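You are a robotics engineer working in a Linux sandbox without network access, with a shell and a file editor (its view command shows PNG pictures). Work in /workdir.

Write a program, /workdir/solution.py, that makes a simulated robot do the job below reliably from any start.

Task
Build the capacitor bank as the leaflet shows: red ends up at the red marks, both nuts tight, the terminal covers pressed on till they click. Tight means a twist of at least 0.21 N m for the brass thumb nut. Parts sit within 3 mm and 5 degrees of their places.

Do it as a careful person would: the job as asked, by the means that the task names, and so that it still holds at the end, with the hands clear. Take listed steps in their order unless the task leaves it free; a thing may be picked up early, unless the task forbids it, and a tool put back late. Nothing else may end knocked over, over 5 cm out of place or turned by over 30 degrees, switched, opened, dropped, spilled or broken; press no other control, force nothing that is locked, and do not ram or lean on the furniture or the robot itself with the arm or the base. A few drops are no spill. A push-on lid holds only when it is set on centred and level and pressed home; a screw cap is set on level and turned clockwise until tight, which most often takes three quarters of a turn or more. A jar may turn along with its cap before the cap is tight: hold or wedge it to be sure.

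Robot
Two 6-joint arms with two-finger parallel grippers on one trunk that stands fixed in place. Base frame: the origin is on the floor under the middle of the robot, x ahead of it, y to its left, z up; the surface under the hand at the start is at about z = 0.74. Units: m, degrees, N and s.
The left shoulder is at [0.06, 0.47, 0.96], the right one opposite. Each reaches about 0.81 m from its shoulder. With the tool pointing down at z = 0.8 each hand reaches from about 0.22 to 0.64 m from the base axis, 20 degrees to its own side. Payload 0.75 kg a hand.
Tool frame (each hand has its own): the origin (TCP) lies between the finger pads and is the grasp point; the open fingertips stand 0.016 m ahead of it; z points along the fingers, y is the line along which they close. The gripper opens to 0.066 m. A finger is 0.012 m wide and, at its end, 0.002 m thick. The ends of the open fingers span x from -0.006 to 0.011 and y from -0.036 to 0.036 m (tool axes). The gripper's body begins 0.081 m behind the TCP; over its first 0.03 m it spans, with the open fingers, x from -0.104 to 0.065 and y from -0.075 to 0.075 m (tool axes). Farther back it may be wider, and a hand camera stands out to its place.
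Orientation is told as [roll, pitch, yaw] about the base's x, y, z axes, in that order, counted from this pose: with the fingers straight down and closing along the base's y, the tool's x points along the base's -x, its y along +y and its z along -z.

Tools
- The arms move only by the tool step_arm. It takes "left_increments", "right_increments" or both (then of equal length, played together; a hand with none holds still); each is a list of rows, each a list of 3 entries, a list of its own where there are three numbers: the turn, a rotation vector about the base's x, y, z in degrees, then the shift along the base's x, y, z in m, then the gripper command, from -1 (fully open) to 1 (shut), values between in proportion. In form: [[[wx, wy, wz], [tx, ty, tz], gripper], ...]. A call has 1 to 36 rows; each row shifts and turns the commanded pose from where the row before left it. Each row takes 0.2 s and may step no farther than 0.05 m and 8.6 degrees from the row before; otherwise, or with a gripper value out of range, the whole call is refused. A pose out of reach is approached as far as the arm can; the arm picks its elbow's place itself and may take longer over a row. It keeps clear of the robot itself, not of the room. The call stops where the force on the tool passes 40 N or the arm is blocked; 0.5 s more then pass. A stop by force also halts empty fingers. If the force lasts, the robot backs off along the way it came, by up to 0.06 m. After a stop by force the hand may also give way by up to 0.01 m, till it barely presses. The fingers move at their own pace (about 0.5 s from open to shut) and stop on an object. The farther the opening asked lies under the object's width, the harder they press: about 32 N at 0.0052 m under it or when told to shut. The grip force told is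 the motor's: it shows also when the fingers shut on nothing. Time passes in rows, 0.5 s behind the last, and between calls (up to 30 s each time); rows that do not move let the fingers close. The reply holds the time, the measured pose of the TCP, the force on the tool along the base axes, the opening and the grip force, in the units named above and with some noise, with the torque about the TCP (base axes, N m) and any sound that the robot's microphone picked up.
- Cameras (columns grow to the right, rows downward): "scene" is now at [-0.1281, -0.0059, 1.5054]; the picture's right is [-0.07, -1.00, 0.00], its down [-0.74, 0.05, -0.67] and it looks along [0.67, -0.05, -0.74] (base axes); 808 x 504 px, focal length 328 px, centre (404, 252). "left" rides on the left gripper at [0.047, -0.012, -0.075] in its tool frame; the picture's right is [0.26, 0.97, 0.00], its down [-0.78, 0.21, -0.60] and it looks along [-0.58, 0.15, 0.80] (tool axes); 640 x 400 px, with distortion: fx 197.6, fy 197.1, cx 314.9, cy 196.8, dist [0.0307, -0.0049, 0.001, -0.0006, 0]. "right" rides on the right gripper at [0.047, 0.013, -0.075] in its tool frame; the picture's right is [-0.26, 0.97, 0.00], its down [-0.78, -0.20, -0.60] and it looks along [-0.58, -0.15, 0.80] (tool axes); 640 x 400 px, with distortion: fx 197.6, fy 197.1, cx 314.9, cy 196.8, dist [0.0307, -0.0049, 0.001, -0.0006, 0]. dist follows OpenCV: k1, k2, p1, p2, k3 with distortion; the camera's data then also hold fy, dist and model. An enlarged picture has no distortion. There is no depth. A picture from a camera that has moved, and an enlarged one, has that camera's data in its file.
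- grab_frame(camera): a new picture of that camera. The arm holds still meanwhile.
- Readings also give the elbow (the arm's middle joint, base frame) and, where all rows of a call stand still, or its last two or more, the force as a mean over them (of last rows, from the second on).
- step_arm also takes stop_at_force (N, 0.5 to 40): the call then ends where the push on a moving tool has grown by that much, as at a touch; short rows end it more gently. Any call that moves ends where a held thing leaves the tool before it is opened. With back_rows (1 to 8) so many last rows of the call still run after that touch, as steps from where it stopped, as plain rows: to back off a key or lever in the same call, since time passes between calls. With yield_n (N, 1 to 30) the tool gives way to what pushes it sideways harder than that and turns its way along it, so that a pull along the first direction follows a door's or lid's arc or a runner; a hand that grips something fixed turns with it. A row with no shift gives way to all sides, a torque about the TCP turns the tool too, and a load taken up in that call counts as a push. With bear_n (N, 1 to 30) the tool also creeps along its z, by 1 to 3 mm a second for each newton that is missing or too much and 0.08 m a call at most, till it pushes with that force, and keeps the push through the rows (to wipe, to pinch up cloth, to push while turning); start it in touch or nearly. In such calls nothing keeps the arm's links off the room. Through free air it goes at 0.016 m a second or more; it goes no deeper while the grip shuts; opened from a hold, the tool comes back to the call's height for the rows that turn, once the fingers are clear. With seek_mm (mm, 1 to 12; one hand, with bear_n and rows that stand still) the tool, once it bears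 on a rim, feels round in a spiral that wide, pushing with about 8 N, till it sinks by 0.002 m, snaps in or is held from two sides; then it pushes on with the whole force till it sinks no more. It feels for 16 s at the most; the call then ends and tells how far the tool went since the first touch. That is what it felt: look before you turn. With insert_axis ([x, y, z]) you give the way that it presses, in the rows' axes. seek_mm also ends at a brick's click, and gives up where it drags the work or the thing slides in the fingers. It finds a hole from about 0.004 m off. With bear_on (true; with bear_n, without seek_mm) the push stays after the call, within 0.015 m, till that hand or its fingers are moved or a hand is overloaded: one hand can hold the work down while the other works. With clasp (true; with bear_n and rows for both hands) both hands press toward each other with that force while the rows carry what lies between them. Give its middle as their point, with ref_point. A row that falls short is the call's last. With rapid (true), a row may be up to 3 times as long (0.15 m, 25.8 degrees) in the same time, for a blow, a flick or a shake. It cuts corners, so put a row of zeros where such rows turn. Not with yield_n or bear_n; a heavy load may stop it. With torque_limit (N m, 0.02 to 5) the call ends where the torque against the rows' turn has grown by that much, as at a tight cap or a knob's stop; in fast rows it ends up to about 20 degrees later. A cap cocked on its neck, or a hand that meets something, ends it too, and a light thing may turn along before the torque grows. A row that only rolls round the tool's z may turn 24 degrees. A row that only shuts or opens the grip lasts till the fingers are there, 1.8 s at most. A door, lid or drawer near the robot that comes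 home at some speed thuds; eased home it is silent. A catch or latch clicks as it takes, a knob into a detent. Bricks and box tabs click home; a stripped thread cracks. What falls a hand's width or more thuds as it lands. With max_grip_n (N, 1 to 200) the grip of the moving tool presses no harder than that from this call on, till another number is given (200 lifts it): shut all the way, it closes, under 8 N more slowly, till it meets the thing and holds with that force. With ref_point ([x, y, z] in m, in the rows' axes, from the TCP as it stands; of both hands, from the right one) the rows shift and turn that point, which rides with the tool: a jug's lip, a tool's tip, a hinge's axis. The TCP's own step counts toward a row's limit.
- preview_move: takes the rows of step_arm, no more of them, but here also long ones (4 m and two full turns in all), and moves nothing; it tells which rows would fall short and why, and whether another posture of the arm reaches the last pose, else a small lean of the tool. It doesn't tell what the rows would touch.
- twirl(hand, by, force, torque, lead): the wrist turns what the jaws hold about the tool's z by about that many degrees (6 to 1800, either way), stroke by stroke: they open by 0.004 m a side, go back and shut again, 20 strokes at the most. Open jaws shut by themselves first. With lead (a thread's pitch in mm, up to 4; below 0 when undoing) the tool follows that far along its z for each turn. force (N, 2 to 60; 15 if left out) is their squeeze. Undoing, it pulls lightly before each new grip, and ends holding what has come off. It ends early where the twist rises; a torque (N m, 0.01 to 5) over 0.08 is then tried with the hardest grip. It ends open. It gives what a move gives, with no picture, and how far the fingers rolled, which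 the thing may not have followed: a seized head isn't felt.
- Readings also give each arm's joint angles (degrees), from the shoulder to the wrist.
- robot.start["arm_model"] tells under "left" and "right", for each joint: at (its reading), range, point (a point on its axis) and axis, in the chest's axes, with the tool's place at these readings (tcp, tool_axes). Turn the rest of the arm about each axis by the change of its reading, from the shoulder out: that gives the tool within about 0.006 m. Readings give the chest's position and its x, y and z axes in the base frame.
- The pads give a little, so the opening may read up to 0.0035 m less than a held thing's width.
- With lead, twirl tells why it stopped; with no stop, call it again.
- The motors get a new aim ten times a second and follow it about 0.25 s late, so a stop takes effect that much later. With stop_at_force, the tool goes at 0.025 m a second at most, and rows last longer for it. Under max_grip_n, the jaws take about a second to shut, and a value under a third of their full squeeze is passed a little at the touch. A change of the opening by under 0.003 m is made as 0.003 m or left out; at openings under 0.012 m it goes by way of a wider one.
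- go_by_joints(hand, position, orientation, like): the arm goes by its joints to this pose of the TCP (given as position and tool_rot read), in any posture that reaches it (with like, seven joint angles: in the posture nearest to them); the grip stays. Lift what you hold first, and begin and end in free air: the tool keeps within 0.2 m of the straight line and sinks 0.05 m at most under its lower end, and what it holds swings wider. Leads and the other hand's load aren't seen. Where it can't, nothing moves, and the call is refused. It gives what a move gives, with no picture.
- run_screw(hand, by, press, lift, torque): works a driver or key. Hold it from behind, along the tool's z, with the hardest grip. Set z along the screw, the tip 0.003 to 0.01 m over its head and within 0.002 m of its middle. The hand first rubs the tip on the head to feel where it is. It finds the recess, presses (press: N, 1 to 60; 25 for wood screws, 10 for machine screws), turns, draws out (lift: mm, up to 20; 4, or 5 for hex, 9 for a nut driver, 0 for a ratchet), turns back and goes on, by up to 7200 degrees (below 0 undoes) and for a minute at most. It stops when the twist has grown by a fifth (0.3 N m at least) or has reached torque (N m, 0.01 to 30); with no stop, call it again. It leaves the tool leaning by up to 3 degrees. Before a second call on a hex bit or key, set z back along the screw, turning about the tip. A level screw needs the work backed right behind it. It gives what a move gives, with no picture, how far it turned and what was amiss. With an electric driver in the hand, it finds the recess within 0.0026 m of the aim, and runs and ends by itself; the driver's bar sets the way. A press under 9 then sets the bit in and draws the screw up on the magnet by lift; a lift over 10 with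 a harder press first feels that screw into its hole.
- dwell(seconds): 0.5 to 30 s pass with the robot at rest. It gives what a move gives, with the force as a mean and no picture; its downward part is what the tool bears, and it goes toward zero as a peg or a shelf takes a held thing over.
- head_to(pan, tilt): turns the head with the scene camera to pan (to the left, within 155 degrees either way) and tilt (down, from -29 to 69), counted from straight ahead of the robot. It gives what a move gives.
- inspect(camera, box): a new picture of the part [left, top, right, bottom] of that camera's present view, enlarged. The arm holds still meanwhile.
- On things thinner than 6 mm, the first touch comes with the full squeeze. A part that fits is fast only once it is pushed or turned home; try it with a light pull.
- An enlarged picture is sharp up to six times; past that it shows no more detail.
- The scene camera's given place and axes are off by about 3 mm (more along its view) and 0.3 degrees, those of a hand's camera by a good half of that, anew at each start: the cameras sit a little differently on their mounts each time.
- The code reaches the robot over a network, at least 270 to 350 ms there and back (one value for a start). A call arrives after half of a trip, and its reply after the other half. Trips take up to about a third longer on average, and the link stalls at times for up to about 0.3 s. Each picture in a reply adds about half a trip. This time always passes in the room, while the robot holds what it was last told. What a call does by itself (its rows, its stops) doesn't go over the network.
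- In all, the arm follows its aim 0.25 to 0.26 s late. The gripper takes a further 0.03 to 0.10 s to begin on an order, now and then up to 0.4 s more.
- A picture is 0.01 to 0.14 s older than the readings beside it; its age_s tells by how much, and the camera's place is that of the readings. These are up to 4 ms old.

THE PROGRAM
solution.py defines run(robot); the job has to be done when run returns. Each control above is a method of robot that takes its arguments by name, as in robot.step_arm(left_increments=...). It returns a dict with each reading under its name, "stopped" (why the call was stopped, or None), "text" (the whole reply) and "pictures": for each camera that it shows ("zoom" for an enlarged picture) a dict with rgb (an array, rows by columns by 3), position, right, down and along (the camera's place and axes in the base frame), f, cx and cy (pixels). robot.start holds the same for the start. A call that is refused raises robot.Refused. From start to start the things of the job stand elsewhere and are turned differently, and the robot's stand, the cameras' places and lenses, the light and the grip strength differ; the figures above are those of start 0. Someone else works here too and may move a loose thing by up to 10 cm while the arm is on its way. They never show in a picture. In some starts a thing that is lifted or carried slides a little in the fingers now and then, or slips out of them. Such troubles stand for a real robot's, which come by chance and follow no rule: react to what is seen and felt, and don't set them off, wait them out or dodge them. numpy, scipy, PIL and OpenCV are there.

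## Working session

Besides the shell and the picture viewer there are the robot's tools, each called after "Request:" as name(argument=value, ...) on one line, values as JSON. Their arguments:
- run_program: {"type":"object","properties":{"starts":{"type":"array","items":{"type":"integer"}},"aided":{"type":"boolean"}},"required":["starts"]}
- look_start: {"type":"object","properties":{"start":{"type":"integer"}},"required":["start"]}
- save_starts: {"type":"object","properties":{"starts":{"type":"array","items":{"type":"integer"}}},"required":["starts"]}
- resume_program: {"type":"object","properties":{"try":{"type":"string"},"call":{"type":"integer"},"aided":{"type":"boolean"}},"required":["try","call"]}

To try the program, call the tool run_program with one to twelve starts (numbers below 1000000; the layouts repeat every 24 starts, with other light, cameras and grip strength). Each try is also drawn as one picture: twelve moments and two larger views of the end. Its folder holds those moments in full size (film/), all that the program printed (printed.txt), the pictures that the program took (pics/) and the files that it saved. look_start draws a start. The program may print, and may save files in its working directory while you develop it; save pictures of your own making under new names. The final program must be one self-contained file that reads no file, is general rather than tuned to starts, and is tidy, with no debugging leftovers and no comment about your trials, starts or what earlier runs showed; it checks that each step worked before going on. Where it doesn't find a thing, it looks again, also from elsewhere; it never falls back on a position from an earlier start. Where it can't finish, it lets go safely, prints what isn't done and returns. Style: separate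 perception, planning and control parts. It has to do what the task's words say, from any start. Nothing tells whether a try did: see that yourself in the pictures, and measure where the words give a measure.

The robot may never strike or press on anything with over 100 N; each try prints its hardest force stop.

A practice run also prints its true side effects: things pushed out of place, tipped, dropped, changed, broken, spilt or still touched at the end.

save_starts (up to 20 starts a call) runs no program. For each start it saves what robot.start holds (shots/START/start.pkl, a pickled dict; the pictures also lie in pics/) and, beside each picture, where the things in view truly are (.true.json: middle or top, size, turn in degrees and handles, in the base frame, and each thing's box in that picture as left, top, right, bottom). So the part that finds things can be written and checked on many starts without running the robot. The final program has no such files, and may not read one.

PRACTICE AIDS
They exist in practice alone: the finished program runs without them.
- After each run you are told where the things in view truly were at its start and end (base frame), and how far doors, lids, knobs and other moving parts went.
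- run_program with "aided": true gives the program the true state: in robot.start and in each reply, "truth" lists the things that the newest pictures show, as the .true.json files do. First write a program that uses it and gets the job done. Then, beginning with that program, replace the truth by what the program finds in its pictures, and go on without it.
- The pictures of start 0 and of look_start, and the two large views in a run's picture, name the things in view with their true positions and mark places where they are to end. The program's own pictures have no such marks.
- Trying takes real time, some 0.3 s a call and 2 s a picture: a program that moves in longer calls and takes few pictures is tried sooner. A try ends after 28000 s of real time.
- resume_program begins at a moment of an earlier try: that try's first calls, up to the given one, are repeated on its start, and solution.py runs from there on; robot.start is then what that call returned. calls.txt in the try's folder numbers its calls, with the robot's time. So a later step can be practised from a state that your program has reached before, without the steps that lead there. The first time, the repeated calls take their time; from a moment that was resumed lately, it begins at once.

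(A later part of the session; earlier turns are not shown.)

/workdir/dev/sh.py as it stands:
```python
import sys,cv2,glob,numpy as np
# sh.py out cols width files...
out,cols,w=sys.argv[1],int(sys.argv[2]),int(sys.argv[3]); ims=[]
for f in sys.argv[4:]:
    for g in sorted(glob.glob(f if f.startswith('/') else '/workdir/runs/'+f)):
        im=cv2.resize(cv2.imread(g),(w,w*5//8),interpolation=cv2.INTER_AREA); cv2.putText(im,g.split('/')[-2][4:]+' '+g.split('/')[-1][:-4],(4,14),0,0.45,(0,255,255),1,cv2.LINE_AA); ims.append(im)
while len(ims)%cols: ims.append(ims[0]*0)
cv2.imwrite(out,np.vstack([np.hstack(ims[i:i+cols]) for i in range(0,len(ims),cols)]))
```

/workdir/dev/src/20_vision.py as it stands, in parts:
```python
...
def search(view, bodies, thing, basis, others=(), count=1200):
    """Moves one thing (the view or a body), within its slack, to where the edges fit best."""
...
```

```bash
cd /workdir/dev; awk '/nut 2 down/{f=1} f' ../runs/040_start40/notes.txt | grep "twist\|rolled\|HEIGHT\|TROUBLE\|  !" | awk -F'[][]' '($2>=1690 && $2<=1712) || ($2>=2195 && $2<=2290) || $2>2345' | cut -c1-250; echo; awk '/nut 2 down/{f=1} f' ../runs/040_start28/notes.txt | grep "twist\|rolled" | tail -26 | cut -c1-200
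```

```text
[1691] HEIGHT nut 2 0.36
[1698] HEIGHT nut 2 0.4
[1704] twist nut 2 -84 -84.6 0.13 [ 0.  -0.1 -0.1]
[1705] twist nut 2 -68 -69.3 0.25 [-1.5  -1.29 -0.08]
[1706] twist nut 2 -60 -60.8 0.18 [-3.61 -1.28 -0.26]
[1707]   ! step_arm stopped in row 5 (left hand): the held thing left the tool; the commanded pose is now the measured one ['stopped in row 5 (left hand): the held thing left the tool; the commanded pose is now the measured one']
[1707] TROUBLE the left wrist was stopped
[2199] twist nut 2 -92 -92.6 0.1 [ 0.1   0.2  -0.01]
[2200] twist nut 2 -84 -85.6 0.35 [0.2  0.2  0.09]
[2201] twist nut 2 -76 -77.1 0.3 [-1.1  -0.89  0.11]
[2202] twist nut 2 -68 -68.7 0.17 [-3.01 -1.58 -0.08]
[2203] twist nut 2 -60 -61.1 0.22 [-4.91 -1.58  0.05]
[2204] rolled 26.2 [-4.9 -1.4  0.1 -0.2  0.6 -0.1] [  9.1 -12.4   4.4] [ 0.34  0.47 -0.14]
[2208] HEIGHT nut 2 0.37
[2211] twist nut 2 -92 -92.9 0.12 [-0.6  -0.69  0.3 ]
[2212] twist nut 2 -84 -85.3 0.21 [-0.6  -0.59  0.3 ]
[2213] twist nut 2 -76 -77.1 0.26 [-1.8  -0.89  0.02]
[2214] twist nut 2 -68 -69.0 0.12 [-3.51 -1.3   0.16]
[2215] rolled 25.7 [-5.  -1.9  0.3 -0.3  0.7 -0.1] [-0.5 -1.9  1.2] [ 0.13  0.33 -0.15]
[2219] HEIGHT nut 2 0.55
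[2222] twist nut 2 -92 -92.5 0.02 [-0.2 -0.1  0. ]
[2223] twist nut 2 -84 -85.2 0.33 [ 0.2   0.2  -0.11]
[2224] twist nut 2 -76 -77.4 0.27 [-1.2  -0.69  0.  ]
[2225] twist nut 2 -68 -68.9 0.15 [-3.21 -1.29  0.03]
[2226] twist nut 2 -60 -61.2 0.28 [-5.11 -1.48 -0.04]
[2227] rolled 25.7 [-5.  -1.8  1.  -0.3  0.7 -0.1] [ 11.4 -15.8   7.1] [ 0.34  0.41 -0.01]
[2231] HEIGHT nut 2 0.55
[2234] twist nut 2 -92 -93.0 0.16 [ 0.3   0.7  -0.01]
[2235] twist nut 2 -84 -85.4 0.31 [1.   1.19 0.19]
[2236] twist nut 2 -76 -77.0 0.23 [1.3  1.09 0.38]
[2237] twist nut 2 -68 -68.5 0.14 [1.2  0.78 1.09]
[2238] twist nut 2 -60 -60.7 0.08 [1.5  0.59 1.08]
[2239] twist nut 2 -52 -53.5 0.34 [0.91 0.28 1.11]
[2240] twist nut 2 -44 -44.9 0.24 [1.51 0.39 0.99]
[2241] twist nut 2 -36 -36.6 0.18 [1.11 0.18 1.21]
[2242] twist nut 2 -28 -28.5 0.06 [ 0.5  -0.01  1.19]
[2243] twist nut 2 -20 -21.6 0.42 [-0.4   0.09  1.21]
[2244] twist nut 2 -12 -13.5 0.35 [-1.61  0.98  1.24]
[2245] twist nut 2 -4 -5.1 0.3 [-2.01  2.38  1.14]
[2246] twist nut 2 4 3.4 0.08 [-1.62  2.78  1.02]
[2247] twist nut 2 12 11.0 0.19 [-1.51  2.49  1.02]
[2248] twist nut 2 20 19.3 0.15 [-1.11  2.78  1.12]
[2249] twist nut 2 28 26.9 0.27 [-0.82  4.27  0.83]
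[2250] rolled 25.7 [-1.1  4.3  1.6  0.4  0.5  0.3] [ 3.2 -2.1  5.8] [ 0.37  0.55 -0.18]
[2254] HEIGHT nut 2 0.39
[2254] rolled 26.4 [-0.6  0.3 -0.1 -0.1  0.5 -0. ] [-1.9  1.4  0.3] [ 0.09 -0.28 -0.01]
[2258] HEIGHT nut 1 0.77
[2267] HEIGHT nut 1 0.81
[2273] twist nut 1 -92 -92.7 0.17 [ 0.19 -1.49  0.09]
[2274] twist nut 1 -84 -85.2 0.26 [ 0.09 -1.49 -0.01]
[2275] twist nut 1 -76 -76.8 0.06 [ 0.08 -2.78 -0.01]
[2276] twist nut 1 -68 -69.0 0.21 [-0.23 -4.98 -0.01]
[2277] rolled 25.3 [ 0.4 -5.5  0.7 -1.   1.  -0.2] [ 5.2 -0.5  3.3] [-0.1   0.48 -0.1 ]
[2281] HEIGHT nut 1 0.72
[2286] twist nut 1 -92 -92.9 0.22 [ 0.49 -1.5  -0.22]
[2287] twist nut 1 -84 -84.7 0.22 [ 0.29 -1.6  -0.31]
[2288] twist nut 1 -76 -76.6 0.1 [ 0.38 -3.09 -0.31]
[2289] twist nut 1 -68 -68.9 0.23 [-0.53 -4.78 -0.3 ]
[2290] rolled 24.9 [ 0.1 -6.  -0.5 -1.   1.2 -0.3] [-7.1 -5.9  0.2] [ 0.14 -0.37 -0.01]
[2346] twist nut 1 -68 -68.7 0.14 [-0.73 -4.2  -0.41]
[2347] rolled 25.1 [ 0.7 -5.7  0.9 -0.1  1.3 -1.1] [-3.4 -3.4  1.6] [-0.22 -0.07 -0.04]
[2351] HEIGHT nut 1 0.52
[2356] twist nut 1 -92 -92.7 0.19 [0.1 0.2 0. ]
[2357] twist nut 1 -84 -84.6 0.19 [0.1  0.09 0.1 ]
[2358] twist nut 1 -76 -77.6 0.36 [0.2 0.1 0.1]
[2359] twist nut 1 -68 -69.2 0.33 [ 0.3  -0.01 -0.01]
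[2360] twist nut 1 -60 -61.8 0.36 [ 0.3  -0.3  -0.01]
[2361] twist nut 1 -52 -53.4 0.31 [-0.01 -1.9  -0.12]
[2362] twist nut 1 -44 -45.0 0.17 [-1.32 -3.58 -0.2 ]
[2363] rolled 26.4 [-1.4 -3.  -0.1 -0.7  1.3 -0.2] [-6.1 -3.4 -2. ] [ 0.05 -0.12 -0.15]
[2367] HEIGHT nut 1 0.58
[2367] rolled 26.4 [-0.6  1.5 -1.1 -0.7  0.3  0.4] [-0.5  1.4  0.2] [ 0.02 -0.07 -0.07]
[2371] HEIGHT nut 2 0.28
[2414]   ! step_arm None ['heard: snap']
[2452]   ! step_arm None ['heard: snap']

[1335] twist nut 2 -92 -93.9 0.42 [ 0.2 -0.4  0.3]
[1336] twist nut 2 -84 -86.0 0.38 [ 0.11 -0.6   0.31]
[1337] twist nut 2 -76 -77.9 0.41 [-0.08 -0.81  0.32]
[1338] twist nut 2 -68 -70.0 0.46 [-0.79 -1.11  0.31]
[1339] rolled 26.3 [-1.4 -0.4  0.4  0.5  0.4 -0.2] [ 3.9 -3.8 -0.4] [ 0.11 -0.06 -0.11]
[1343] rolled 26.9 [ 0.6  0.2  1.3  0.1  0.7 -0.5] [-0.2  0.6  0.3] [ 0.03 -0.06 -0.01]
[1363] twist nut 1 -92 -93.4 0.2 [-0.  -0.1 -0. ]
[1364] twist nut 1 -84 -85.6 0.25 [-0.1  -0.12 -0.01]
[1365] twist nut 1 -76 -77.5 0.29 [-0.2  -0.22 -0.01]
[1366] twist nut 1 -68 -69.7 0.41 [-0.3  -0.23 -0.02]
[1367] twist nut 1 -60 -61.5 0.3 [-0.4  -0.23 -0.02]
[1368] twist nut 1 -52 -53.6 0.39 [-0.46 -0.72 -0.19]
[1369] twist nut 1 -44 -45.6 0.27 [-1.34 -2.41 -0.11]
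[1370] twist nut 1 -36 -37.8 0.34 [-2.19 -3.64 -0.29]
[1371] rolled 25.7 [-1.4 -4.2  0.3 -1.4  1.3  0.3] [-7.1 -6.3  0. ] [-0.11 -0.02 -0.13]
[1378] twist nut 1 -92 -93.3 0.26 [ 0.12 -0.19  0.02]
[1379] twist nut 1 -84 -85.9 0.32 [ 0.44 -0.79  0.14]
[1380] twist nut 1 -76 -76.7 0.24 [ 0.6 -2.8  0.2]
[1381] twist nut 1 -68 -69.3 0.25 [ 0.34 -4.44  0.21]
[1382] rolled 25.6 [ 0.4 -5.4  0.3 -1.4  0.7  0.2] [-2.2 -5.2  0.5] [-0.17 -0.15 -0.09]
[1389] twist nut 1 -92 -93.2 0.31 [ 0.21 -0.18 -0.08]
[1390] twist nut 1 -84 -85.5 0.35 [ 0.44 -0.56  0.06]
[1391] twist nut 1 -76 -76.9 0.15 [ 0.77 -2.71  0.07]
[1392] twist nut 1 -68 -69.9 0.29 [ 0.59 -4.66 -0.13]
[1393] rolled 25.6 [ 0.3 -5.4  0.8 -1.2  0.8  0. ] [-8.3 -7.   1.3] [-0.06 -0.41 -0.16]
[1397] rolled 26.7 [-1.3  1.5 -1.3  0.4  1.   0.3] [-0.9  1.1 -0.6] [-0.06 -0.1  -0.06]
```

```bash
cd /workdir/dev; echo "--- 36"; ./ln 040_start36 462 480 200; echo "--- 28"; grep "aim\|held at\|TROUBLE\|bearings\|sight" ../runs/040_start28/notes.txt | awk -F'[][]' '$2>=290 && $2<=440' | grep -v sight | cut -c1-150 | head -70
```

```text
--- 36
[462] sight left cell 0.89 247 [2 -0.2 -1.1 -0.1 0.1 -0.1]
[463] down 0.018 [-1.3 0.6 -1.4 0.5 0 0.5]
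[464] sight left cell 0.86 242 [0.2 -0.4 0.1 -0.1 0.1 -0.2]
[465] down 0.007 [0.3 0.1 -0.5 0.6 -0.2 0.7]
[466] down 0.002 [-0.5 -0.9 0.5 0 -1.4 0.2]
[467] down 0 [-0.3 -0.6 2 0.4 -0.6 0.8]
[468] again [0 -0.6 1.7 0.4 -0.7 0.9]
[469] again [-0.6 -0.7 2 0.9 -0.7 0.5]
[470] grasp cell 44.8 [21.4 -10.8 0.1] [-0.6 -0.7 1.6 0.9 -0.7 0.5]
[472] sight left cell 0.89 228 [-0.1 -0.6 -0.5 -0.1 0 0]
[473] ! step_arm stopped in row 3 (left hand): the force on the tool passed its limit at 40 N 
[473] travel left 2 [300.6 55 -43.3 40.2 -36.9 -11.5] q [-27.64 62.54 42.44 -15.52 37.44 -87.72]
[475] travel left 2 [5.4 -0.1 12.1 0.3 -1.2 1.3] q [-40.58 26.55 115.94 -113.94 33.47 -40.17]
[477] travel right 1 [1.4 0.1 0.5 0.6 0.3 0.1] q [45.8 24.13 92.17 42.06 42.1 17.35]
[479] sight left cell 0.97 232 [0.1 0 0 0.3 -0.1 -0.1]
--- 28
[290] aim [0. 0. 0.]
[298] bearings left 0.92 319 [ 0.1 -0.3 -0.4  0.  -0.1  0. ] sd [0.4 0.4 0.2 0.1 0.3 0.1]
[299] held at [ 0.4 -1.7  5.6  0.7  0.2 -0.3] landing [-0.83 -1.52  0.  ]
[301] bearings left 0.89 325 [-0.4 -0.4 -0.2  0.  -0.1 -0.1] sd [0.4 0.4 0.2 0.1 0.3 0.1]
[302] aim [0.   0.25 0.  ]
[311] bearings left 0.89 308 [-0.1  0.1 -0.   0.  -0.2  0. ] sd [0.4 0.3 0.2 0.1 0.3 0.1]
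[312] held at [ 1.1 -4.6  4.6  2.   1.7 -0.5] landing [-0.5  -2.07  0.  ]
[314] bearings left 0.89 323 [-0.  -0.3  0.2 -0.  -0.1 -0.1] sd [0.4 0.3 0.2 0.1 0.3 0.1]
[315] aim [0.   0.25 0.  ]
[320] bearings left 0.90 321 [-0.1  0.1 -0.  -0.1 -0.2 -0. ] sd [0.4 0.3 0.2 0.1 0.3 0.1]
[321] held at [ 0.7 -0.4  9.7 -0.3 -0.1  0. ] landing [0.   0.25 0.  ]
[323] bearings left 0.90 324 [-0.3 -0.3 -0.1 -0.1 -0.2 -0.1] sd [0.4 0.3 0.2 0.1 0.3 0.1]
[324] aim [0.75 0.   0.  ]
[333] bearings left 0.89 318 [ 0.2  0.7 -0.2 -0.1 -0.  -0. ] sd [0.4 0.3 0.2 0.1 0.3 0.1]
[334] held at [ 0.6 -1.6  9.   0.8  0.1  0.3] landing [0.75 0.   0.  ]
[336] bearings left 0.93 330 [-0.6 -0.2  0.1  0.  -0.2 -0.1] sd [0.4 0.4 0.2 0.1 0.3 0.1]
[337] aim [-1.    0.75  0.  ]
[342] bearings left 0.92 317 [ 0.1  0.3 -0.4 -0.  -0.2 -0. ] sd [0.4 0.3 0.2 0.1 0.3 0.1]
[343] held at [ 0.3 -1.5  9.   0.6  0.3 -0.4] landing [-1.    0.75  0.  ]
[345] bearings left 0.91 318 [-0.2 -0.1  0.2 -0.  -0.1 -0. ] sd [0.4 0.3 0.2 0.1 0.3 0.1]
[346] aim [0.75 1.5  0.  ]
[355] bearings left 0.91 316 [ 0.2  0.3 -0.  -0.1 -0.1 -0. ] sd [0.4 0.3 0.2 0.1 0.3 0.1]
[356] held at [ 0.6 -1.3  9.2  0.4  0.1 -0.2] landing [0.75 1.5  0.  ]
[358] bearings left 0.89 321 [-0.3 -0.2  0.2 -0.1 -0.1 -0. ] sd [0.4 0.3 0.2 0.1 0.3 0.1]
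[359] aim [ 1.25 -1.    0.  ]
[368] bearings left 0.91 314 [ 0.2  0.1 -0.4 -0.1 -0.  -0. ] sd [0.4 0.4 0.2 0.1 0.3 0.1]
[369] held at [ 0.7 -2.5  8.3  2.   0.4  0.2] landing [ 1.3  -3.11  0.  ]
[371] bearings left 0.92 321 [-0.3 -0.3  0.3  0.  -0.2 -0. ] sd [0.4 0.4 0.2 0.1 0.3 0.1]
[372] aim [ 1.25 -0.75  0.  ]
[380] bearings left 0.92 320 [ 0.  -0.1 -0.4 -0.  -0.1  0.1] sd [0.4 0.4 0.2 0.1 0.3 0.1]
[381] held at [ 0.6 -2.1  9.7  3.2 -0.2  0.3] landing [ 1.25 -0.75  0.  ]
[383] bearings left 0.88 326 [-0.3 -0.1  0.1 -0.  -0.1 -0.1] sd [0.4 0.4 0.2 0.1 0.3 0.1]
[384] aim [-1.5  -0.25  0.  ]
[393] bearings left 0.90 331 [-0.7 -0.4 -0.3 -0.  -0.4 -0. ] sd [0.4 0.4 0.2 0.1 0.3 0.1]
[394] held at [-0.8 -2.5 12.4  0.5 -0.6 -0.3] landing [-1.5  -0.25  0.  ]
[396] bearings left 0.93 338 [-0.1 -0.2  0.1  0.  -0.2 -0. ] sd [0.4 0.4 0.2 0.1 0.3 0.1]
[397] aim [-0.75  2.    0.  ]
[406] bearings left 0.89 334 [-0.3  0.3 -0.2 -0.  -0.2  0. ] sd [0.4 0.4 0.2 0.1 0.3 0.1]
[407] held at [ 0.3 -1.4 12.7  0.8  0.1 -0.2] landing [-0.75  2.    0.  ]
[409] bearings left 0.92 331 [-0.2 -0.1  0.2 -0.  -0.  -0.1] sd [0.4 0.4 0.2 0.1 0.3 0.1]
[410] TROUBLE the cell 2 doesn't go in
```

```bash
cd /workdir/dev; echo "--- 44"; grep "aim\|held at\|TROUBLE\|floor\|errors\|grasp" ../runs/040_start44/notes.txt | awk -F'[][]' '$2<=400' | cut -c1-190 | head -70
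```

```text
--- 44
[25] errors [ 0.1   0.5  -0.42  0.13 -0.01 -1.47 -1.17 -0.54  0.8  -0.36  1.01 -0.13 -0.09  0.2  -0.02 -0.39  1.1   0.04] [0.42 0.77 0.76 0.11 0.32 0.16 0.19 0.18 0.84 0.32 0.35 1.   0.19 0.
[39] errors [ 0.39  0.33 -0.47 -0.4  -0.8  -0.11  0.73 -0.31 -0.27  0.79  0.29 -0.01 -0.47  0.11  0.18  0.24  0.64  0.15] [0.4  0.7  0.7  0.1  0.29 0.14 0.17 0.16 0.76 0.29 0.3  1.   0.15 0.
[49] floor 1.336743979354349 [ 1.25 -0.52 -0.39]
[61] grasp link 22.700000000000003 [ 7.5 17.9  0.6] [-0.8  0.1 -0.1  0.3 -0.3  0.3]
[70] aim [0. 0. 0.]
[81] held at [ 0.3  1.   2.6  0.5 -0.9 -0.1] landing [0.31 0.2  0.  ]
[84] aim [-0.5  -0.25  0.  ]
[93] held at [ 0.3  0.9  2.7  0.8 -1.  -0.1] landing [-0.37 -0.69  0.  ]
[96] aim [-0.75  0.75  0.  ]
[106] held at [-0.5  3.   3.1  1.9 -0.9  0.2] landing [-0.46  1.58  0.  ]
[109] aim [ 1.25 -0.25  0.  ]
[116] held at [ 2.1  1.7  3.9  0.7 -2.1  0.2] landing [2.63 0.86 0.  ]
[119] aim [ 1.   -0.75  0.  ]
[126] held at [ 0.9  0.4  2.9  0.5 -1.6  0. ] landing [ 0.82 -0.68  0.  ]
[129] aim [-1.5  0.   0. ]
[136] held at [-1.5  1.6  4.5  1.  -1.  -0.3] landing [-1.29  1.05  0.  ]
[139] aim [-1.5  -0.75  0.  ]
[148] held at [-1.5  0.3  5.5  0.3 -1.4 -0.5] landing [-0.95  0.62  0.  ]
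[151] aim [-1.25 -1.25  0.  ]
[162] held at [ 0.1 -0.9  5.2  0.3 -2.6 -0.4] landing [ 0.22 -0.69  0.  ]
[165] aim [-1.5  -1.25  0.  ]
[174] held at [ 0.  -1.6  4.  -1.  -0.6 -0.2] landing [-0.24 -1.62  0.  ]
[177] aim [1.   1.25 0.  ]
[186] held at [ 0.5  1.6  4.3  0.5 -0.9 -0.5] landing [1.26 2.57 0.  ]
[189] TROUBLE the bottom link 1 doesn't go in
[210] aim [0. 0. 0.]
[218] held at [ 0.7  1.1  3.3  1.5 -1.3 -0.2] landing [0.26 0.77 0.  ]
[221] aim [-0.25 -0.5   0.  ]
[230] held at [ 0.7  0.1  3.1  1.6 -0.7 -0.1] landing [-0.13 -0.22  0.  ]
[233] aim [ 0.5 -1.   0. ]
[240] held at [ 1.3  1.3  4.3  1.6 -1.7  0.2] landing [ 1.16 -0.2   0.  ]
[243] aim [-1.25 -0.25  0.  ]
[250] held at [-0.9  1.1  5.1  0.5 -1.3 -0.4] landing [-0.41  1.14  0.  ]
[253] aim [-0.75 -1.    0.  ]
[261] held at [ 1.  -0.1  3.3  0.6 -1.6 -0.1] landing [ 0.61 -0.18  0.  ]
[264] aim [-1.25 -0.75  0.  ]
[274] held at [-0.4 -0.6  5.   0.9 -1.6  0. ] landing [-1.25 -0.75  0.  ]
[277] aim [ 0.25 -1.75  0.  ]
[290] held at [ 0.7 -2.   3.  -1.9 -1.  -0.4] landing [ 0.91 -1.5   0.  ]
[293] aim [-1.75  0.75  0.  ]
[300] held at [-1.2  2.1  5.1 -0.1 -0.7 -0.3] landing [-0.53  2.17  0.  ]
[303] aim [-1.75  0.5   0.  ]
[311] held at [-1.3  1.1  6.1  0.1 -0.8 -0.6] landing [0.04 1.89 0.  ]
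[314] aim [-2.   0.5  0. ]
[323] held at [-1.3  2.   5.5  0.5 -0.8 -0.4] landing [-2.   0.5  0. ]
[326] TROUBLE the bottom link 1 doesn't go in
[362] grasp link 22.700000000000003 [ 4.2 10.9 -1.1] [ 0.5 -0.1  0.2  0.3 -0.4  0.3]
[371] aim [0. 0. 0.]
[382] held at [ 0.6  1.5  1.8  1.2 -0.5  0.1] landing [ 0.72 -0.29  0.  ]
[385] aim [-0.5   0.25  0.  ]
[396] held at [-0.4  1.   3.2  2.  -0.1 -0.1] landing [-0.37  0.64  0.  ]
[399] aim [-0.75 -0.75  0.  ]
```

```bash
cd /workdir/dev; ./ln 040_start44 50 96 150; ./ln 040_start44 399 430 150;  python3 sh.py /tmp/a.jpg 3 640 '040_start44/o0060*' '040_start44/o0063*' '040_start44/o0080*' '040_start44/o0081*' '040_start44/o0147*' '040_start44/o0148*'
```

```text
[50] ===== bottom link 1 t=126 real=138
[50] take 7.179694905931727 right [0.37 0.04 0.76]
[51] travel right 2 [-0.1 -0.9 -1.5 0.2 0.2 -0.2] q [66.68 52.62 58.41 -31.1 62.36 81.94]
[52] bearings right 0.91 108 [-1 0.4 0.3 -0.1 0.3 -0.1]
[53] sight right link 0.96 144 [0.1 0.3 -0.1 0 0.3 0]
[54] down 0.018 [-1.1 -0.9 -0.8 -0.1 -0.1 0]
[55] sight right link 0.97 141 [0.3 0 0.1 -0.1 -0.2 -0.1]
[56] down 0.007 [-1.2 -1.6 -2.8 -0.2 -0.2 0]
[57] down 0.002 [0.1 0.7 -0.7 0.4 -0.5 0.3]
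[58] down 0 [-0.8 0.1 0.8 0.2 -0.2 0.2]
[59] again [0.6 -0.1 1.5 0.3 -0.6 0.1]
[60] again [-0.7 0.3 0.1 0.3 -0.3 0.4]
[61] grasp link 22.700000000000003 [7.5 17.9 0.6] [-0.8 0.1 -0.1 0.3 -0.3 0.3]
[63] sight right link 0.94 108 [-0.8 0.1 0.2 0.5 0 0]
[64] travel right 3 [-0.1 0 -1 -0.3 0 0.1] q [42.81 58.62 49.35 27.59 55.17 -59.46]
[65] bearings right 0.93 146 [0.6 -0.4 -0.4 0 -0.2 -0.2]
[66] sight right link 0.96 107 [0 -0.2 0.1 -0.1 0.3 0.1]
[67] bring 0.012 [2 0.9 1.3 2.2 0.9 1.3]
[68] bearings right 0.87 154 [0.5 -0.2 0 0 0 -0.1]
[69] sight right link 0.96 106 [0 0.1 -0.1 0 0 0]
[70] bring 0.005 [1.5 0.3 1.7 1.7 0.3 1.4]
[70] aim [0 0 0]
[71] line 0.006500000000000001 [-0.5 -1.1 -2.5 -0.4 -1.1 -2.3] [-0.2 0.3 0.1]
[72] line 0.006500000000000001 [-0.4 -0.8 -2 -0.5 -0.8 -1.9] [-0.1 0.3 -0.1]
[73] line 0.006500000000000001 [-1 0.1 -1.6 -0.8 0.1 -1.8] [0.2 0.3 0.1]
[74] line 0.006500000000000001 [0.5 -0.7 1.1 0.3 -0.7 1.1] [0 0.2 -0.2]
[75] sink 3.0 [0 0] [0.3 0.2 4.3 0.3 0 0]
[76] sink 3.0 [0 0] [0.5 -0.2 3 0.2 0 -0.1]
[77] sink 3.0 [0 0] [0.6 0 2.9 0.2 0.1 0]
[78] sink 4.2 [0 0] [0.6 0.2 2.9 0.3 0.1 -0.1]
[79] tracked 1.7 [0.96 373] [-0.1 0 0 0 0 0] [472.25 -78.41 754.02]
[80] bearings right 0.96 140 [-0.2 0.1 0 0.1 0 0]
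[81] sight right link 0.94 107 [0.1 0.5 -0.3 0.1 -0.9 0]
[81] held at [0.3 1 2.6 0.5 -0.9 -0.1] landing [0.31 0.2 0]
[83] bearings right 0.94 149 [0.4 -0.2 0 0 0 0]
[84] sight right link 0.97 109 [-0.1 -0.5 0.3 0 0.8 0]
[84] aim [-0.5 -0.25 0]
[85] line 0.006500000000000001 [0.1 -0.5 -0.7 0.2 -0.5 -1.1] [0.3 0 0.1]
[86] sink 3.0 [0 0] [0.1 -0.5 4.7 0.3 0 0.1]
[87] sink 3.0 [0 0] [0.2 -0.3 4.5 0.3 0 0.1]
[88] sink 4.2 [0 0] [0.9 0.4 3.4 0.5 -0.1 -0.2]
[89] sink 3.0 [0 0] [1.3 0.7 2.9 0.6 -0.2 -0.1]
[90] sink 4.2 [0 0] [1.3 0.8 2.8 0.6 -0.2 -0.1]
[91] tracked 1.7 [0.96 374.24] [0 0 0 0 0 0] [472.24 -78.42 754.02]
[92] bearings right 0.98 139 [-0.1 0.1 -0.1 0 0 0]
[93] sight right link 0.94 107 [0.1 0.5 -0.2 0 -0.7 0]
[93] held at [0.3 0.9 2.7 0.8 -1 -0.1] landing [-0.37 -0.69 0]
[95] bearings right 0.96 148 [0 0.2 0 0 0 0]
[96] sight right link 0.97 106 [-0.1 -0.5 0.3 0 0.9 0]
[96] aim [-0.75 0.75 0]
[399] sight right link 0.94 106 [-0.1 -0.1 0.1 0.2 -0.1 0]
[399] aim [-0.75 -0.75 0]
[400] line 0.006500000000000001 [-0.5 -0.2 -1.1 -0.4 -0.2 -1.9] [0.8 1.1 0.1]
[401] sink 3.0 [0 0] [0.3 -0.1 3.3 0.9 0.8 0.1]
[402] sink 3.0 [0 0] [0.7 0.1 2.8 1 0.8 0.1]
[403] sink 4.2 [0 0] [0.8 0.4 2.7 1 0.8 0.1]
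[404] tracked 1.7 [0.95 374.36] [-0.1 0 0 0 0 0] [471.58 -78.92 754.02]
[405] bearings right 0.97 140 [-0.3 0 0 0 0 0]
[406] sight right link 0.97 107 [0.3 1.1 -0.8 0.6 -0.3 0.1]
[406] held at [0 0.9 1.7 1.7 0.5 0.2] landing [-0.47 -0.78 0]
[408] bearings right 0.92 149 [0.4 0.2 -0.1 0 0 0]
[409] sight right link 0.94 108 [-0.2 -1.1 0.8 -0.5 0.4 0]
[409] aim [0.75 1 0]
[410] line 0.006500000000000001 [0.5 0.5 2.3 0.4 0.5 1.5] [0.8 -0.5 -0.2]
[411] sink 3.0 [0 0] [-0.7 -0.4 5.1 0.5 -0.6 0.4]
[412] sink 3.0 [0 0] [-0.3 -1.2 2.6 0.5 -0.3 -0.1]
[413] sink 3.0 [0 0] [0.4 -0.3 2 0.7 -0.6 0]
[414] sink 4.2 [0.3 -0.2] [0.4 -0.3 2 0.7 -0.6 0]
[415] sink 5.4 [0.4 -0.3] [0.5 -0.2 2 0.8 -0.6 0]
[416] sink 6.6 [0.5 -0.2] [0.5 -0.2 1.9 0.8 -0.6 0]
[417] tracked 1.7 [0.95 367.78] [0 -0.1 0 0 0 0] [471.62 -78.98 754.02]
[418] bearings right 0.97 142 [-0.2 0.1 0 0.1 0 0.1]
[419] sight right link 1.00 107 [0.3 1 -0.7 0.3 -0.4 0.1]
[419] held at [1 1.5 1.3 1.2 -1 0.1] landing [0.11 0.64 0]
[423] tracked 1.7 [0.96 396.37] [-0.4 0 0 0 0 0.1] [471.26 -78.98 754.02]
[424] bearings right 0.95 263 [-0.4 -0.5 0.1 -0.1 0 0]
[425] sight right link 0.97 144 [0.2 0.9 -1 0.4 -0.2 0]
[425] seated at [0.51 1.64 -1.31] 0.6
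[425] ===== bottom link 2 t=578 real=721
[425] take 0.9879754619419321 right [0.38 -0.01 0.76]
[426] travel right 2 [0.1 -0.5 1.7 0 0 0.1] q [57.99 46.22 65.38 -8.81 64.77 61.18]
[427] bearings right 0.88 85 [-1.2 -0.7 -0.1 0 -0.7 0.1]
[428] sight right link 0.94 144 [0.3 0.3 0 -0.1 0.2 0.1]
[429] down 0.018 [-0.8 -1.6 -0.9 -0.4 0.2 -0.2]
[430] sight right link 0.95 144 [0.1 -0.1 0.2 0 0.2 0]
```

View /tmp/a.jpg

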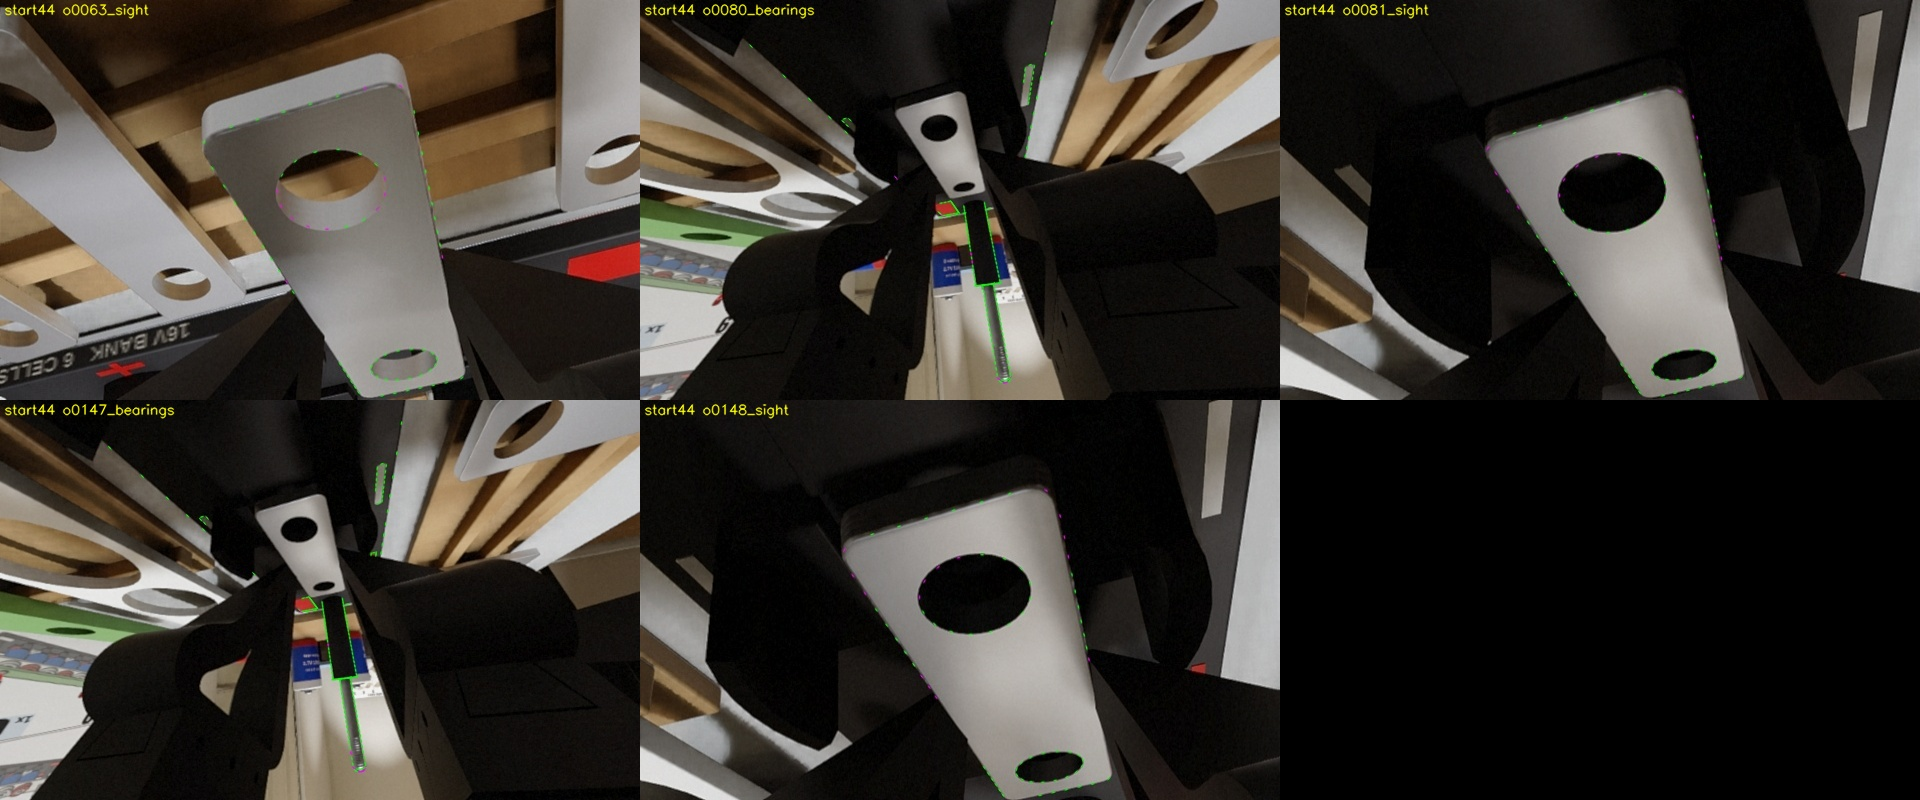

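```bash
cd /workdir/dev; cat > /tmp/h.py <<'P'
import glob,re,sys,numpy as np
kind=sys.argv[1]
for d in sorted(glob.glob('/workdir/runs/040_*')+glob.glob('/workdir/runs/03[4-7]_*')):
    try: L=open(d+'/notes.txt').read().split('\n')
    except Exception: continue
    cur=None; out={}
    for l in L:
        m=re.search(r'===== (.*) t=',l)
        if m and m[1]!='trouble': cur=m[1]
        if cur and cur.startswith(kind):
            m=re.search(r'held at \[([^\]]*)\]',l)
            if m:
                v=[float(x) for x in m[1].split()]; out.setdefault(cur,[]).append(f'{v[2]:.1f}/{abs(v[3]):.1f}' if 'link' in kind else f'({v[0]:.1f},{v[1]:.1f},{v[2]:.1f})')
            m=re.search(r'seated at \[([^\]]*)\]',l)
            if m: v=[float(x) for x in m[1].split()]; out.setdefault(cur,[]).append(f'=({v[0]:.1f},{v[1]:.1f},{v[2]:.1f})')
    if out: print(d[-11:],' | '.join(' '.join(v) for v in out.values() if len(v)>int(sys.argv[2])))
P
python3 /tmp/h.py bottom\ link 0 | cut -c1-330; python3 /tmp/h.py cell 2 | cut -c1-400; ./ln 040_start28 282 299 140;  ./ln 040_start28 410 450 140
```

```text
034_start11 -1.0/0.6 =(0.5,0.5,-1.0) | 4.0/0.1 4.0/0.0 -0.6/0.3 =(0.9,0.8,-1.0) | 4.3/0.3 -0.4/0.0 =(0.8,-0.2,-0.6)
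/034_start2 -0.6/0.2 =(0.9,1.1,-0.7) | -0.0/0.1 =(-0.4,-0.7,-0.9) | -0.3/0.1 =(0.9,-0.1,-0.5)
/034_start3 0.3/0.2 =(0.1,0.1,-0.6) | 4.1/0.1 -0.5/0.1 =(0.8,-0.1,-0.8) | -0.1/0.2 =(0.3,-0.0,-0.5)
/034_start4 2.4/3.2 -0.3/0.1 =(0.6,0.3,-0.6) | -0.3/0.2 =(0.4,0.4,-0.5) | -0.3/0.2 =(0.8,0.4,-0.4)
/034_start5 -0.7/0.1 =(-0.0,0.2,-1.1) | -0.4/0.1 =(0.8,0.6,-0.5) | 4.1/0.3 -0.4/0.1 =(0.0,-0.5,-0.7)
/034_start7 2.2/3.2 0.4/0.4 =(0.3,0.8,-0.5) | 1.7/3.3 =(0.9,2.1,1.2) | -0.7/0.2 =(0.3,0.4,-0.7)
035_start10 4.0/0.9 -1.2/0.5 =(0.0,0.1,-1.5) | 4.1/0.1 4.1/0.1 0.8/0.4 =(0.8,0.8,-0.7) | -0.0/0.1 =(0.6,0.1,-0.5)
/035_start2 1.0/1.5 =(0.8,0.9,-0.5) | 4.1/0.1 4.1/0.1 4.3/0.2 0.1/0.5 =(-0.7,-0.7,-0.8) | -0.3/0.2 =(-0.6,-0.7,-0.4)
035_start20 2.2/3.4 0.9/0.9 =(0.6,1.2,-1.0) | 0.0/0.2 =(-0.0,0.3,-0.6) | -0.3/0.2 =(-0.3,-0.2,-0.7)
/035_start8 0.1/0.1 =(-0.5,0.5,-0.8) | 1.9/3.0 -0.1/0.1 =(-0.2,0.5,-0.6) | -0.1/0.0 =(0.6,0.4,-0.3)
/035_start9 4.3/0.1 0.7/0.5 =(-0.6,0.2,-1.2) | 4.1/0.2 1.6/3.8 3.7/1.0 -0.7/0.7 =(0.9,-0.7,-1.2) | 4.6/0.3 0.1/0.1 =(0.6,0.6,-0.4)
/037_start2 0.1/0.3 =(0.3,0.6,-0.8) | -0.4/0.0 =(0.6,0.5,-0.6) | 4.5/0.3 -0.2/0.0 =(0.3,-0.7,-0.3)
037_start20 -0.2/1.1 =(-0.3,-0.1,-0.7) | -0.2/0.1 =(0.5,0.7,-0.5) | 4.3/0.4 1.9/3.0 -0.4/0.3 =(-0.1,-0.1,-0.5)
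037_start21 -1.2/0.5 =(-0.6,-0.1,-1.2) | 0.5/2.1 =(0.5,-0.1,-0.6) | -0.2/0.0 =(0.5,0.2,-0.4)
037_start23 0.8/0.6 =(-0.3,0.5,-1.3) | -0.2/0.2 =(0.8,0.5,-0.6) | -0.4/0.1 =(0.7,-0.4,-0.4)
/037_start4 4.4/0.0 4.4/0.0 4.5/0.0 0.0/0.3 =(-0.2,0.8,-1.0) | 3.0/1.8 2.0/3.3 0.9/1.9 =(0.8,0.7,-0.9) | 0.1/0.1 =(0.5,0.8,-0.6)
/037_start8 0.9/0.3 =(0.8,0.2,-1.1) | 0.2/0.2 =(0.9,-0.4,-0.5) | -0.0/0.1 =(0.7,0.2,-0.3)
040_start28 3.7/0.4 4.5/0.0 2.6/0.2 4.3/0.2 1.9/0.0 =(0.9,1.4,-1.2) | -0.3/0.2 =(0.8,-0.3,-0.7) | 4.3/0.2 -0.4/0.0 =(0.9,0.2,-0.5)
040_start32 4.2/0.3 -0.1/0.6 =(-0.5,1.1,-0.8) | 4.0/0.6 -0.3/0.4 =(0.8,0.7,-0.7) | 4.5/0.5 -0.1/0.2 =(0.5,0.7,-0.6)
040_start36 4.4/0.2 1.4/1.0 =(0.3,0.8,-1.3) | -0.3/0.1 =(0.7,0.7,-0.7) | 4.6/0.4 -0.1/0.1 =(0.6,0.8,-0.8)
040_start38 4.3/0.0 -0.2/0.3 =(0.4,-0.2,-1.1) | -0.6/0.1 =(0.7,-0.1,-0.7) | -0.4/0.1 =(0.8,0.0,-0.7)
040_start39 1.0/0.0 =(0.5,1.2,-0.9) | -0.1/0.1 =(-0.4,0.3,-0.5) | -0.5/0.1 =(0.3,0.6,-0.4)
040_start40 1.3/0.0 =(0.5,1.4,-1.1) | -0.2/0.1 =(0.7,0.9,-0.9) | 4.2/0.3 4.0/0.1 4.3/0.3 4.4/0.2 4.8/0.2 0.1/0.0 =(0.6,0.9,-0.9)
040_start44 2.6/0.5 2.7/0.8 3.1/1.9 3.9/0.7 2.9/0.5 4.5/1.0 5.5/0.3 5.2/0.3 4.0/1.0 4.3/0.5 3.3/1.5 3.1/1.6 4.3/1.6 5.1/0.5 3.3/0.6 5.0/0.9 3.0/1.9 5.1/0.1 6.1/0.1 5.5/0.5 1.8/1.2 3.2/2.0 1.7/1.7 1.3/1.2 =(0.5,1.6,-1.3) | 1.0/0.0 =(0.8,1.3,-1.4) | -0.4/0.2 =(0.8,0.8,-0.6)
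040_start47 0.2/0.4 =(0.7,0.8,-0.3) | 4.3/0.3 3.5/0.8 -0.3/0.0 =(-0.2,-0.6,-0.7) | -0.6/0.2 =(0.8,-0.4,-0.6)
034_start11 (1.2,1.4,9.9) (1.3,1.6,-0.1) =(0.4,1.0,-0.4)
/034_start2 (1.1,2.1,10.0) (1.0,1.4,10.2) (0.8,0.6,-0.2) =(-0.0,-0.1,0.1)
/034_start3 
/034_start4 (1.8,1.6,9.4) (1.2,1.8,-0.4) =(0.8,0.5,-0.4)
/034_start5 (1.6,1.7,9.7) (1.4,1.6,9.7) (-0.0,-0.6,-0.5) =(0.6,-0.7,-0.5)
/034_start7 (1.8,3.8,4.4) (0.1,2.0,-0.4) =(0.3,1.5,-0.5)
035_start10 
/035_start2 (1.7,1.6,9.4) (0.4,1.2,-0.4) =(1.0,0.9,-0.2)
035_start20 (1.3,2.2,9.6) (0.5,0.8,-0.3) =(-0.4,0.0,-0.5)
/035_start8 
/035_start9 
/037_start2 
037_start20 (0.2,0.4,5.0) (1.4,0.8,0.5) =(0.5,0.3,0.1)
037_start21 
037_start23 (1.2,1.1,9.5) (1.1,1.2,0.1) =(0.3,0.5,-0.1)
/037_start4 
/037_start8 
040_start28 (0.4,-1.7,5.6) (1.1,-4.6,4.6) (0.7,-0.4,9.7) (0.6,-1.6,9.0) (0.3,-1.5,9.0) (0.6,-1.3,9.2) (0.7,-2.5,8.3) (0.6,-2.1,9.7) (-0.8,-2.5,12.4) (0.3,-1.4,12.7) (1.1,1.6,-0.1) =(0.5,0.9,-0.1) | (1.3,0.6,9.8) (0.9,0.2,0.4) =(0.7,0.1,0.1)
040_start32 
040_start36 (0.7,2.7,10.0) (0.7,0.7,0.1) =(0.1,-0.0,-0.2) | (1.2,1.4,9.7) (1.6,2.5,10.0) (0.2,0.3,-0.3) =(0.1,0.7,-0.4)
040_start38 
040_start39 
040_start40 
040_start44 
040_start47 (-0.0,-4.3,9.7) (-0.2,-1.9,0.2) =(0.1,-1.3,0.2) | (1.3,0.6,9.6) (1.2,1.0,-0.2) =(0.2,0.3,-0.3)
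[282] sight left cell 0.91 375 [0 0.2 0.7 -0.1 -0.1 0]
[283] travel left 2 [0.6 -3.4 2.1 -0.7 -0.5 0.2] q [-52.02 46.87 55.6 -1.22 64.67 12.79]
[284] bearings left 0.45 296 [0.9 0.5 1.1 0.5 0.2 0]
[285] sight left cell 0.31 373 [0.5 -0.1 -0.2 5.2 2.8 -0.1]
[286] sight left cell 0.45 283 [-2.8 4.3 -0.8 18.6 12.6 0.5]
[287] bring 0.012 [-2.2 3 -5]
[288] bearings left 0.90 341 [-0.1 -0.7 -0.6 0.1 -0.2 -0.1]
[289] sight left cell 0.87 263 [-1.2 1.6 2.8 0.8 0.4 0]
[290] bring 0.005 [-0.7 3.2 -3.5]
[290] aim [0 0 0]
[291] line 0.01 [-0.3 1.1 0] [0.6 0.4 0]
[292] line 0.01 [-0.2 0.3 0.7] [0.4 0.3 -0.2]
[293] sink 3.0 [0 0] [0.5 -2.5 11 -0.2 0.2 0]
[294] sink 4.2 [0 0] [-0.5 -1.7 7.2 0.2 0.4 -0.2]
[295] sink 3.0 [0 0] [0.3 -1.4 7 0.3 0 -0.2]
[296] sink 4.2 [0 0] [0.3 -1.8 6.7 0.3 0 -0.3]
[297] tracked 1.7 [0.95 312.82] [-0.1 -0.1 0 0 0 0] [423.69 -78.58 754.02]
[298] bearings left 0.92 319 [0.1 -0.3 -0.4 0 -0.1 0]
[299] sight left cell 0.88 257 [0 0.1 0 0.4 0.1 0]
[299] held at [0.4 -1.7 5.6 0.7 0.2 -0.3] landing [-0.83 -1.52 0]
[410] sight left cell 0.87 230 [0 0 0 0 0 0]
[410] TROUBLE the cell 2 doesn't go in
[410] ===== trouble t=660 real=993
[414] travel right 1 [-0.6 0.6 -0.6 0.2 0.1 -0.1] q [-37.92 -25.62 111.58 3.98 95.16 -38.56]
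[416] travel left 1 [-0.7 -3.1 7 0.2 -0.8 0.3] q [6.75 -32.51 114.68 2.62 99.43 9.59]
[424] tracked 4 [0.94 346.8] [-0.1 0.2 0 0 0 0] [423.76 -78.54 754.02]
[424] still bar 0.97 [0.59 -0.09 0.76]
[424] still spacer 0.97 [0.51 -0.08 0.76]
[424] still cell 0.87 [0.29 0.08 0.76]
[424] still cell 0.8 [0.61 0.19 0.76]
[424] still cell 0.82 [0.58 0.29 0.76]
[424] still cell 0.71 [0.41 0.28 0.79]
[424] still link 0.93 [0.3 -0.18 0.76]
[424] still link 0.89 [0.32 -0.07 0.76]
[424] still red terminal 0.92 [0.4 -0.33 0.74]
[424] still white terminal 0.93 [0.54 -0.33 0.74]
[424] still nut 0.99 [0.39 -0.45 0.74]
[424] still nut 0.98 [0.34 -0.31 0.74]
[424] still red cover 1.0 [0.36 -0.38 0.74]
[424] still black cover 1.0 [0.34 -0.47 0.74]
[425] travel left 1 [1.1 2.5 -8.8 0.9 1.1 1.1] q [-53.35 24.86 101.72 -52.84 32.03 -97.04]
[426] travel right 3 [-0.1 -1 -1.7 -0.4 0.2 -0.4] q [29.64 34.77 132.02 124.21 83.6 -80.31]
[427] sight left cell 0.97 266 [-0.1 0 0 0 0 0]
[429] sight right cell 0.92 355 [0.2 -0.3 -0.2 -0.4 0 0.2]
[430] down 0.018 [-0.6 -0.7 -0.4 0 0.1 -0.2]
[431] sight right cell 0.88 359 [0.1 0.3 0 0 0 0]
[432] down 0.007 [0.2 0.2 0.3 -0.5 0.1 -0.1]
[433] down 0.002 [-0.7 0.6 -0.1 -0.7 -0.1 -0.8]
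[434] down 0 [-0.5 0.3 0.4 -0.2 0.1 -0.4]
[435] grasp cell 44.6 [-7.2 -7.5 7] [-0.2 0.8 -0.3 -0.2 0.1 -0.3]
[436] passed [2.5 2 -9.7 0.2 1.2 0.8] [1.4 0.4 -9.1 0.9 1 1] [-3.2 3.5 2.1] [-6.5 -4.8 6.3]
[438] sight right cell 0.87 369 [-0.1 -0.8 0.1 -0.4 0 -0.2]
[439] travel left 1 [-2.1 -0.1 -0.5 -0.1 -0.1 0.4] q [7.89 -32.43 116.06 2.47 98.66 10.56]
[440] travel right 3 [0.2 -1.6 -3.6 -0.4 0.1 0.4] q [53.92 28.19 97.44 52.61 29.87 14.63]
[441] travel left 1 [-0.1 2.5 -3.7 0.6 0.4 0.4] q [-41.14 12.64 122.29 -77.01 38.95 -63.99]
[442] sight right cell 0.90 369 [-0.1 0 0 0.1 0 0]
[444] sight left cell 0.89 150 [-0.5 0 0.5 0.4 0 0]
[445] down 0.018 [-1.5 2.3 -3.2 0.4 0.4 0]
[446] sight left cell 0.93 135 [-0.4 -0.3 -1 0 0 0]
[447] down 0.007 [-1.3 0.1 -1.9 0 0.5 -0.1]
[448] down 0.002 [-0.2 0.4 -0.7 -0.6 -0.1 0.3]
[449] down 0 [0.3 0.2 0 -0.4 -0.9 0.9]
[450] grasp cell 44.5 [-1.7 1.7 -0.3] [-0.3 -0.1 -0.1 -0.4 -0.8 0.8]
```

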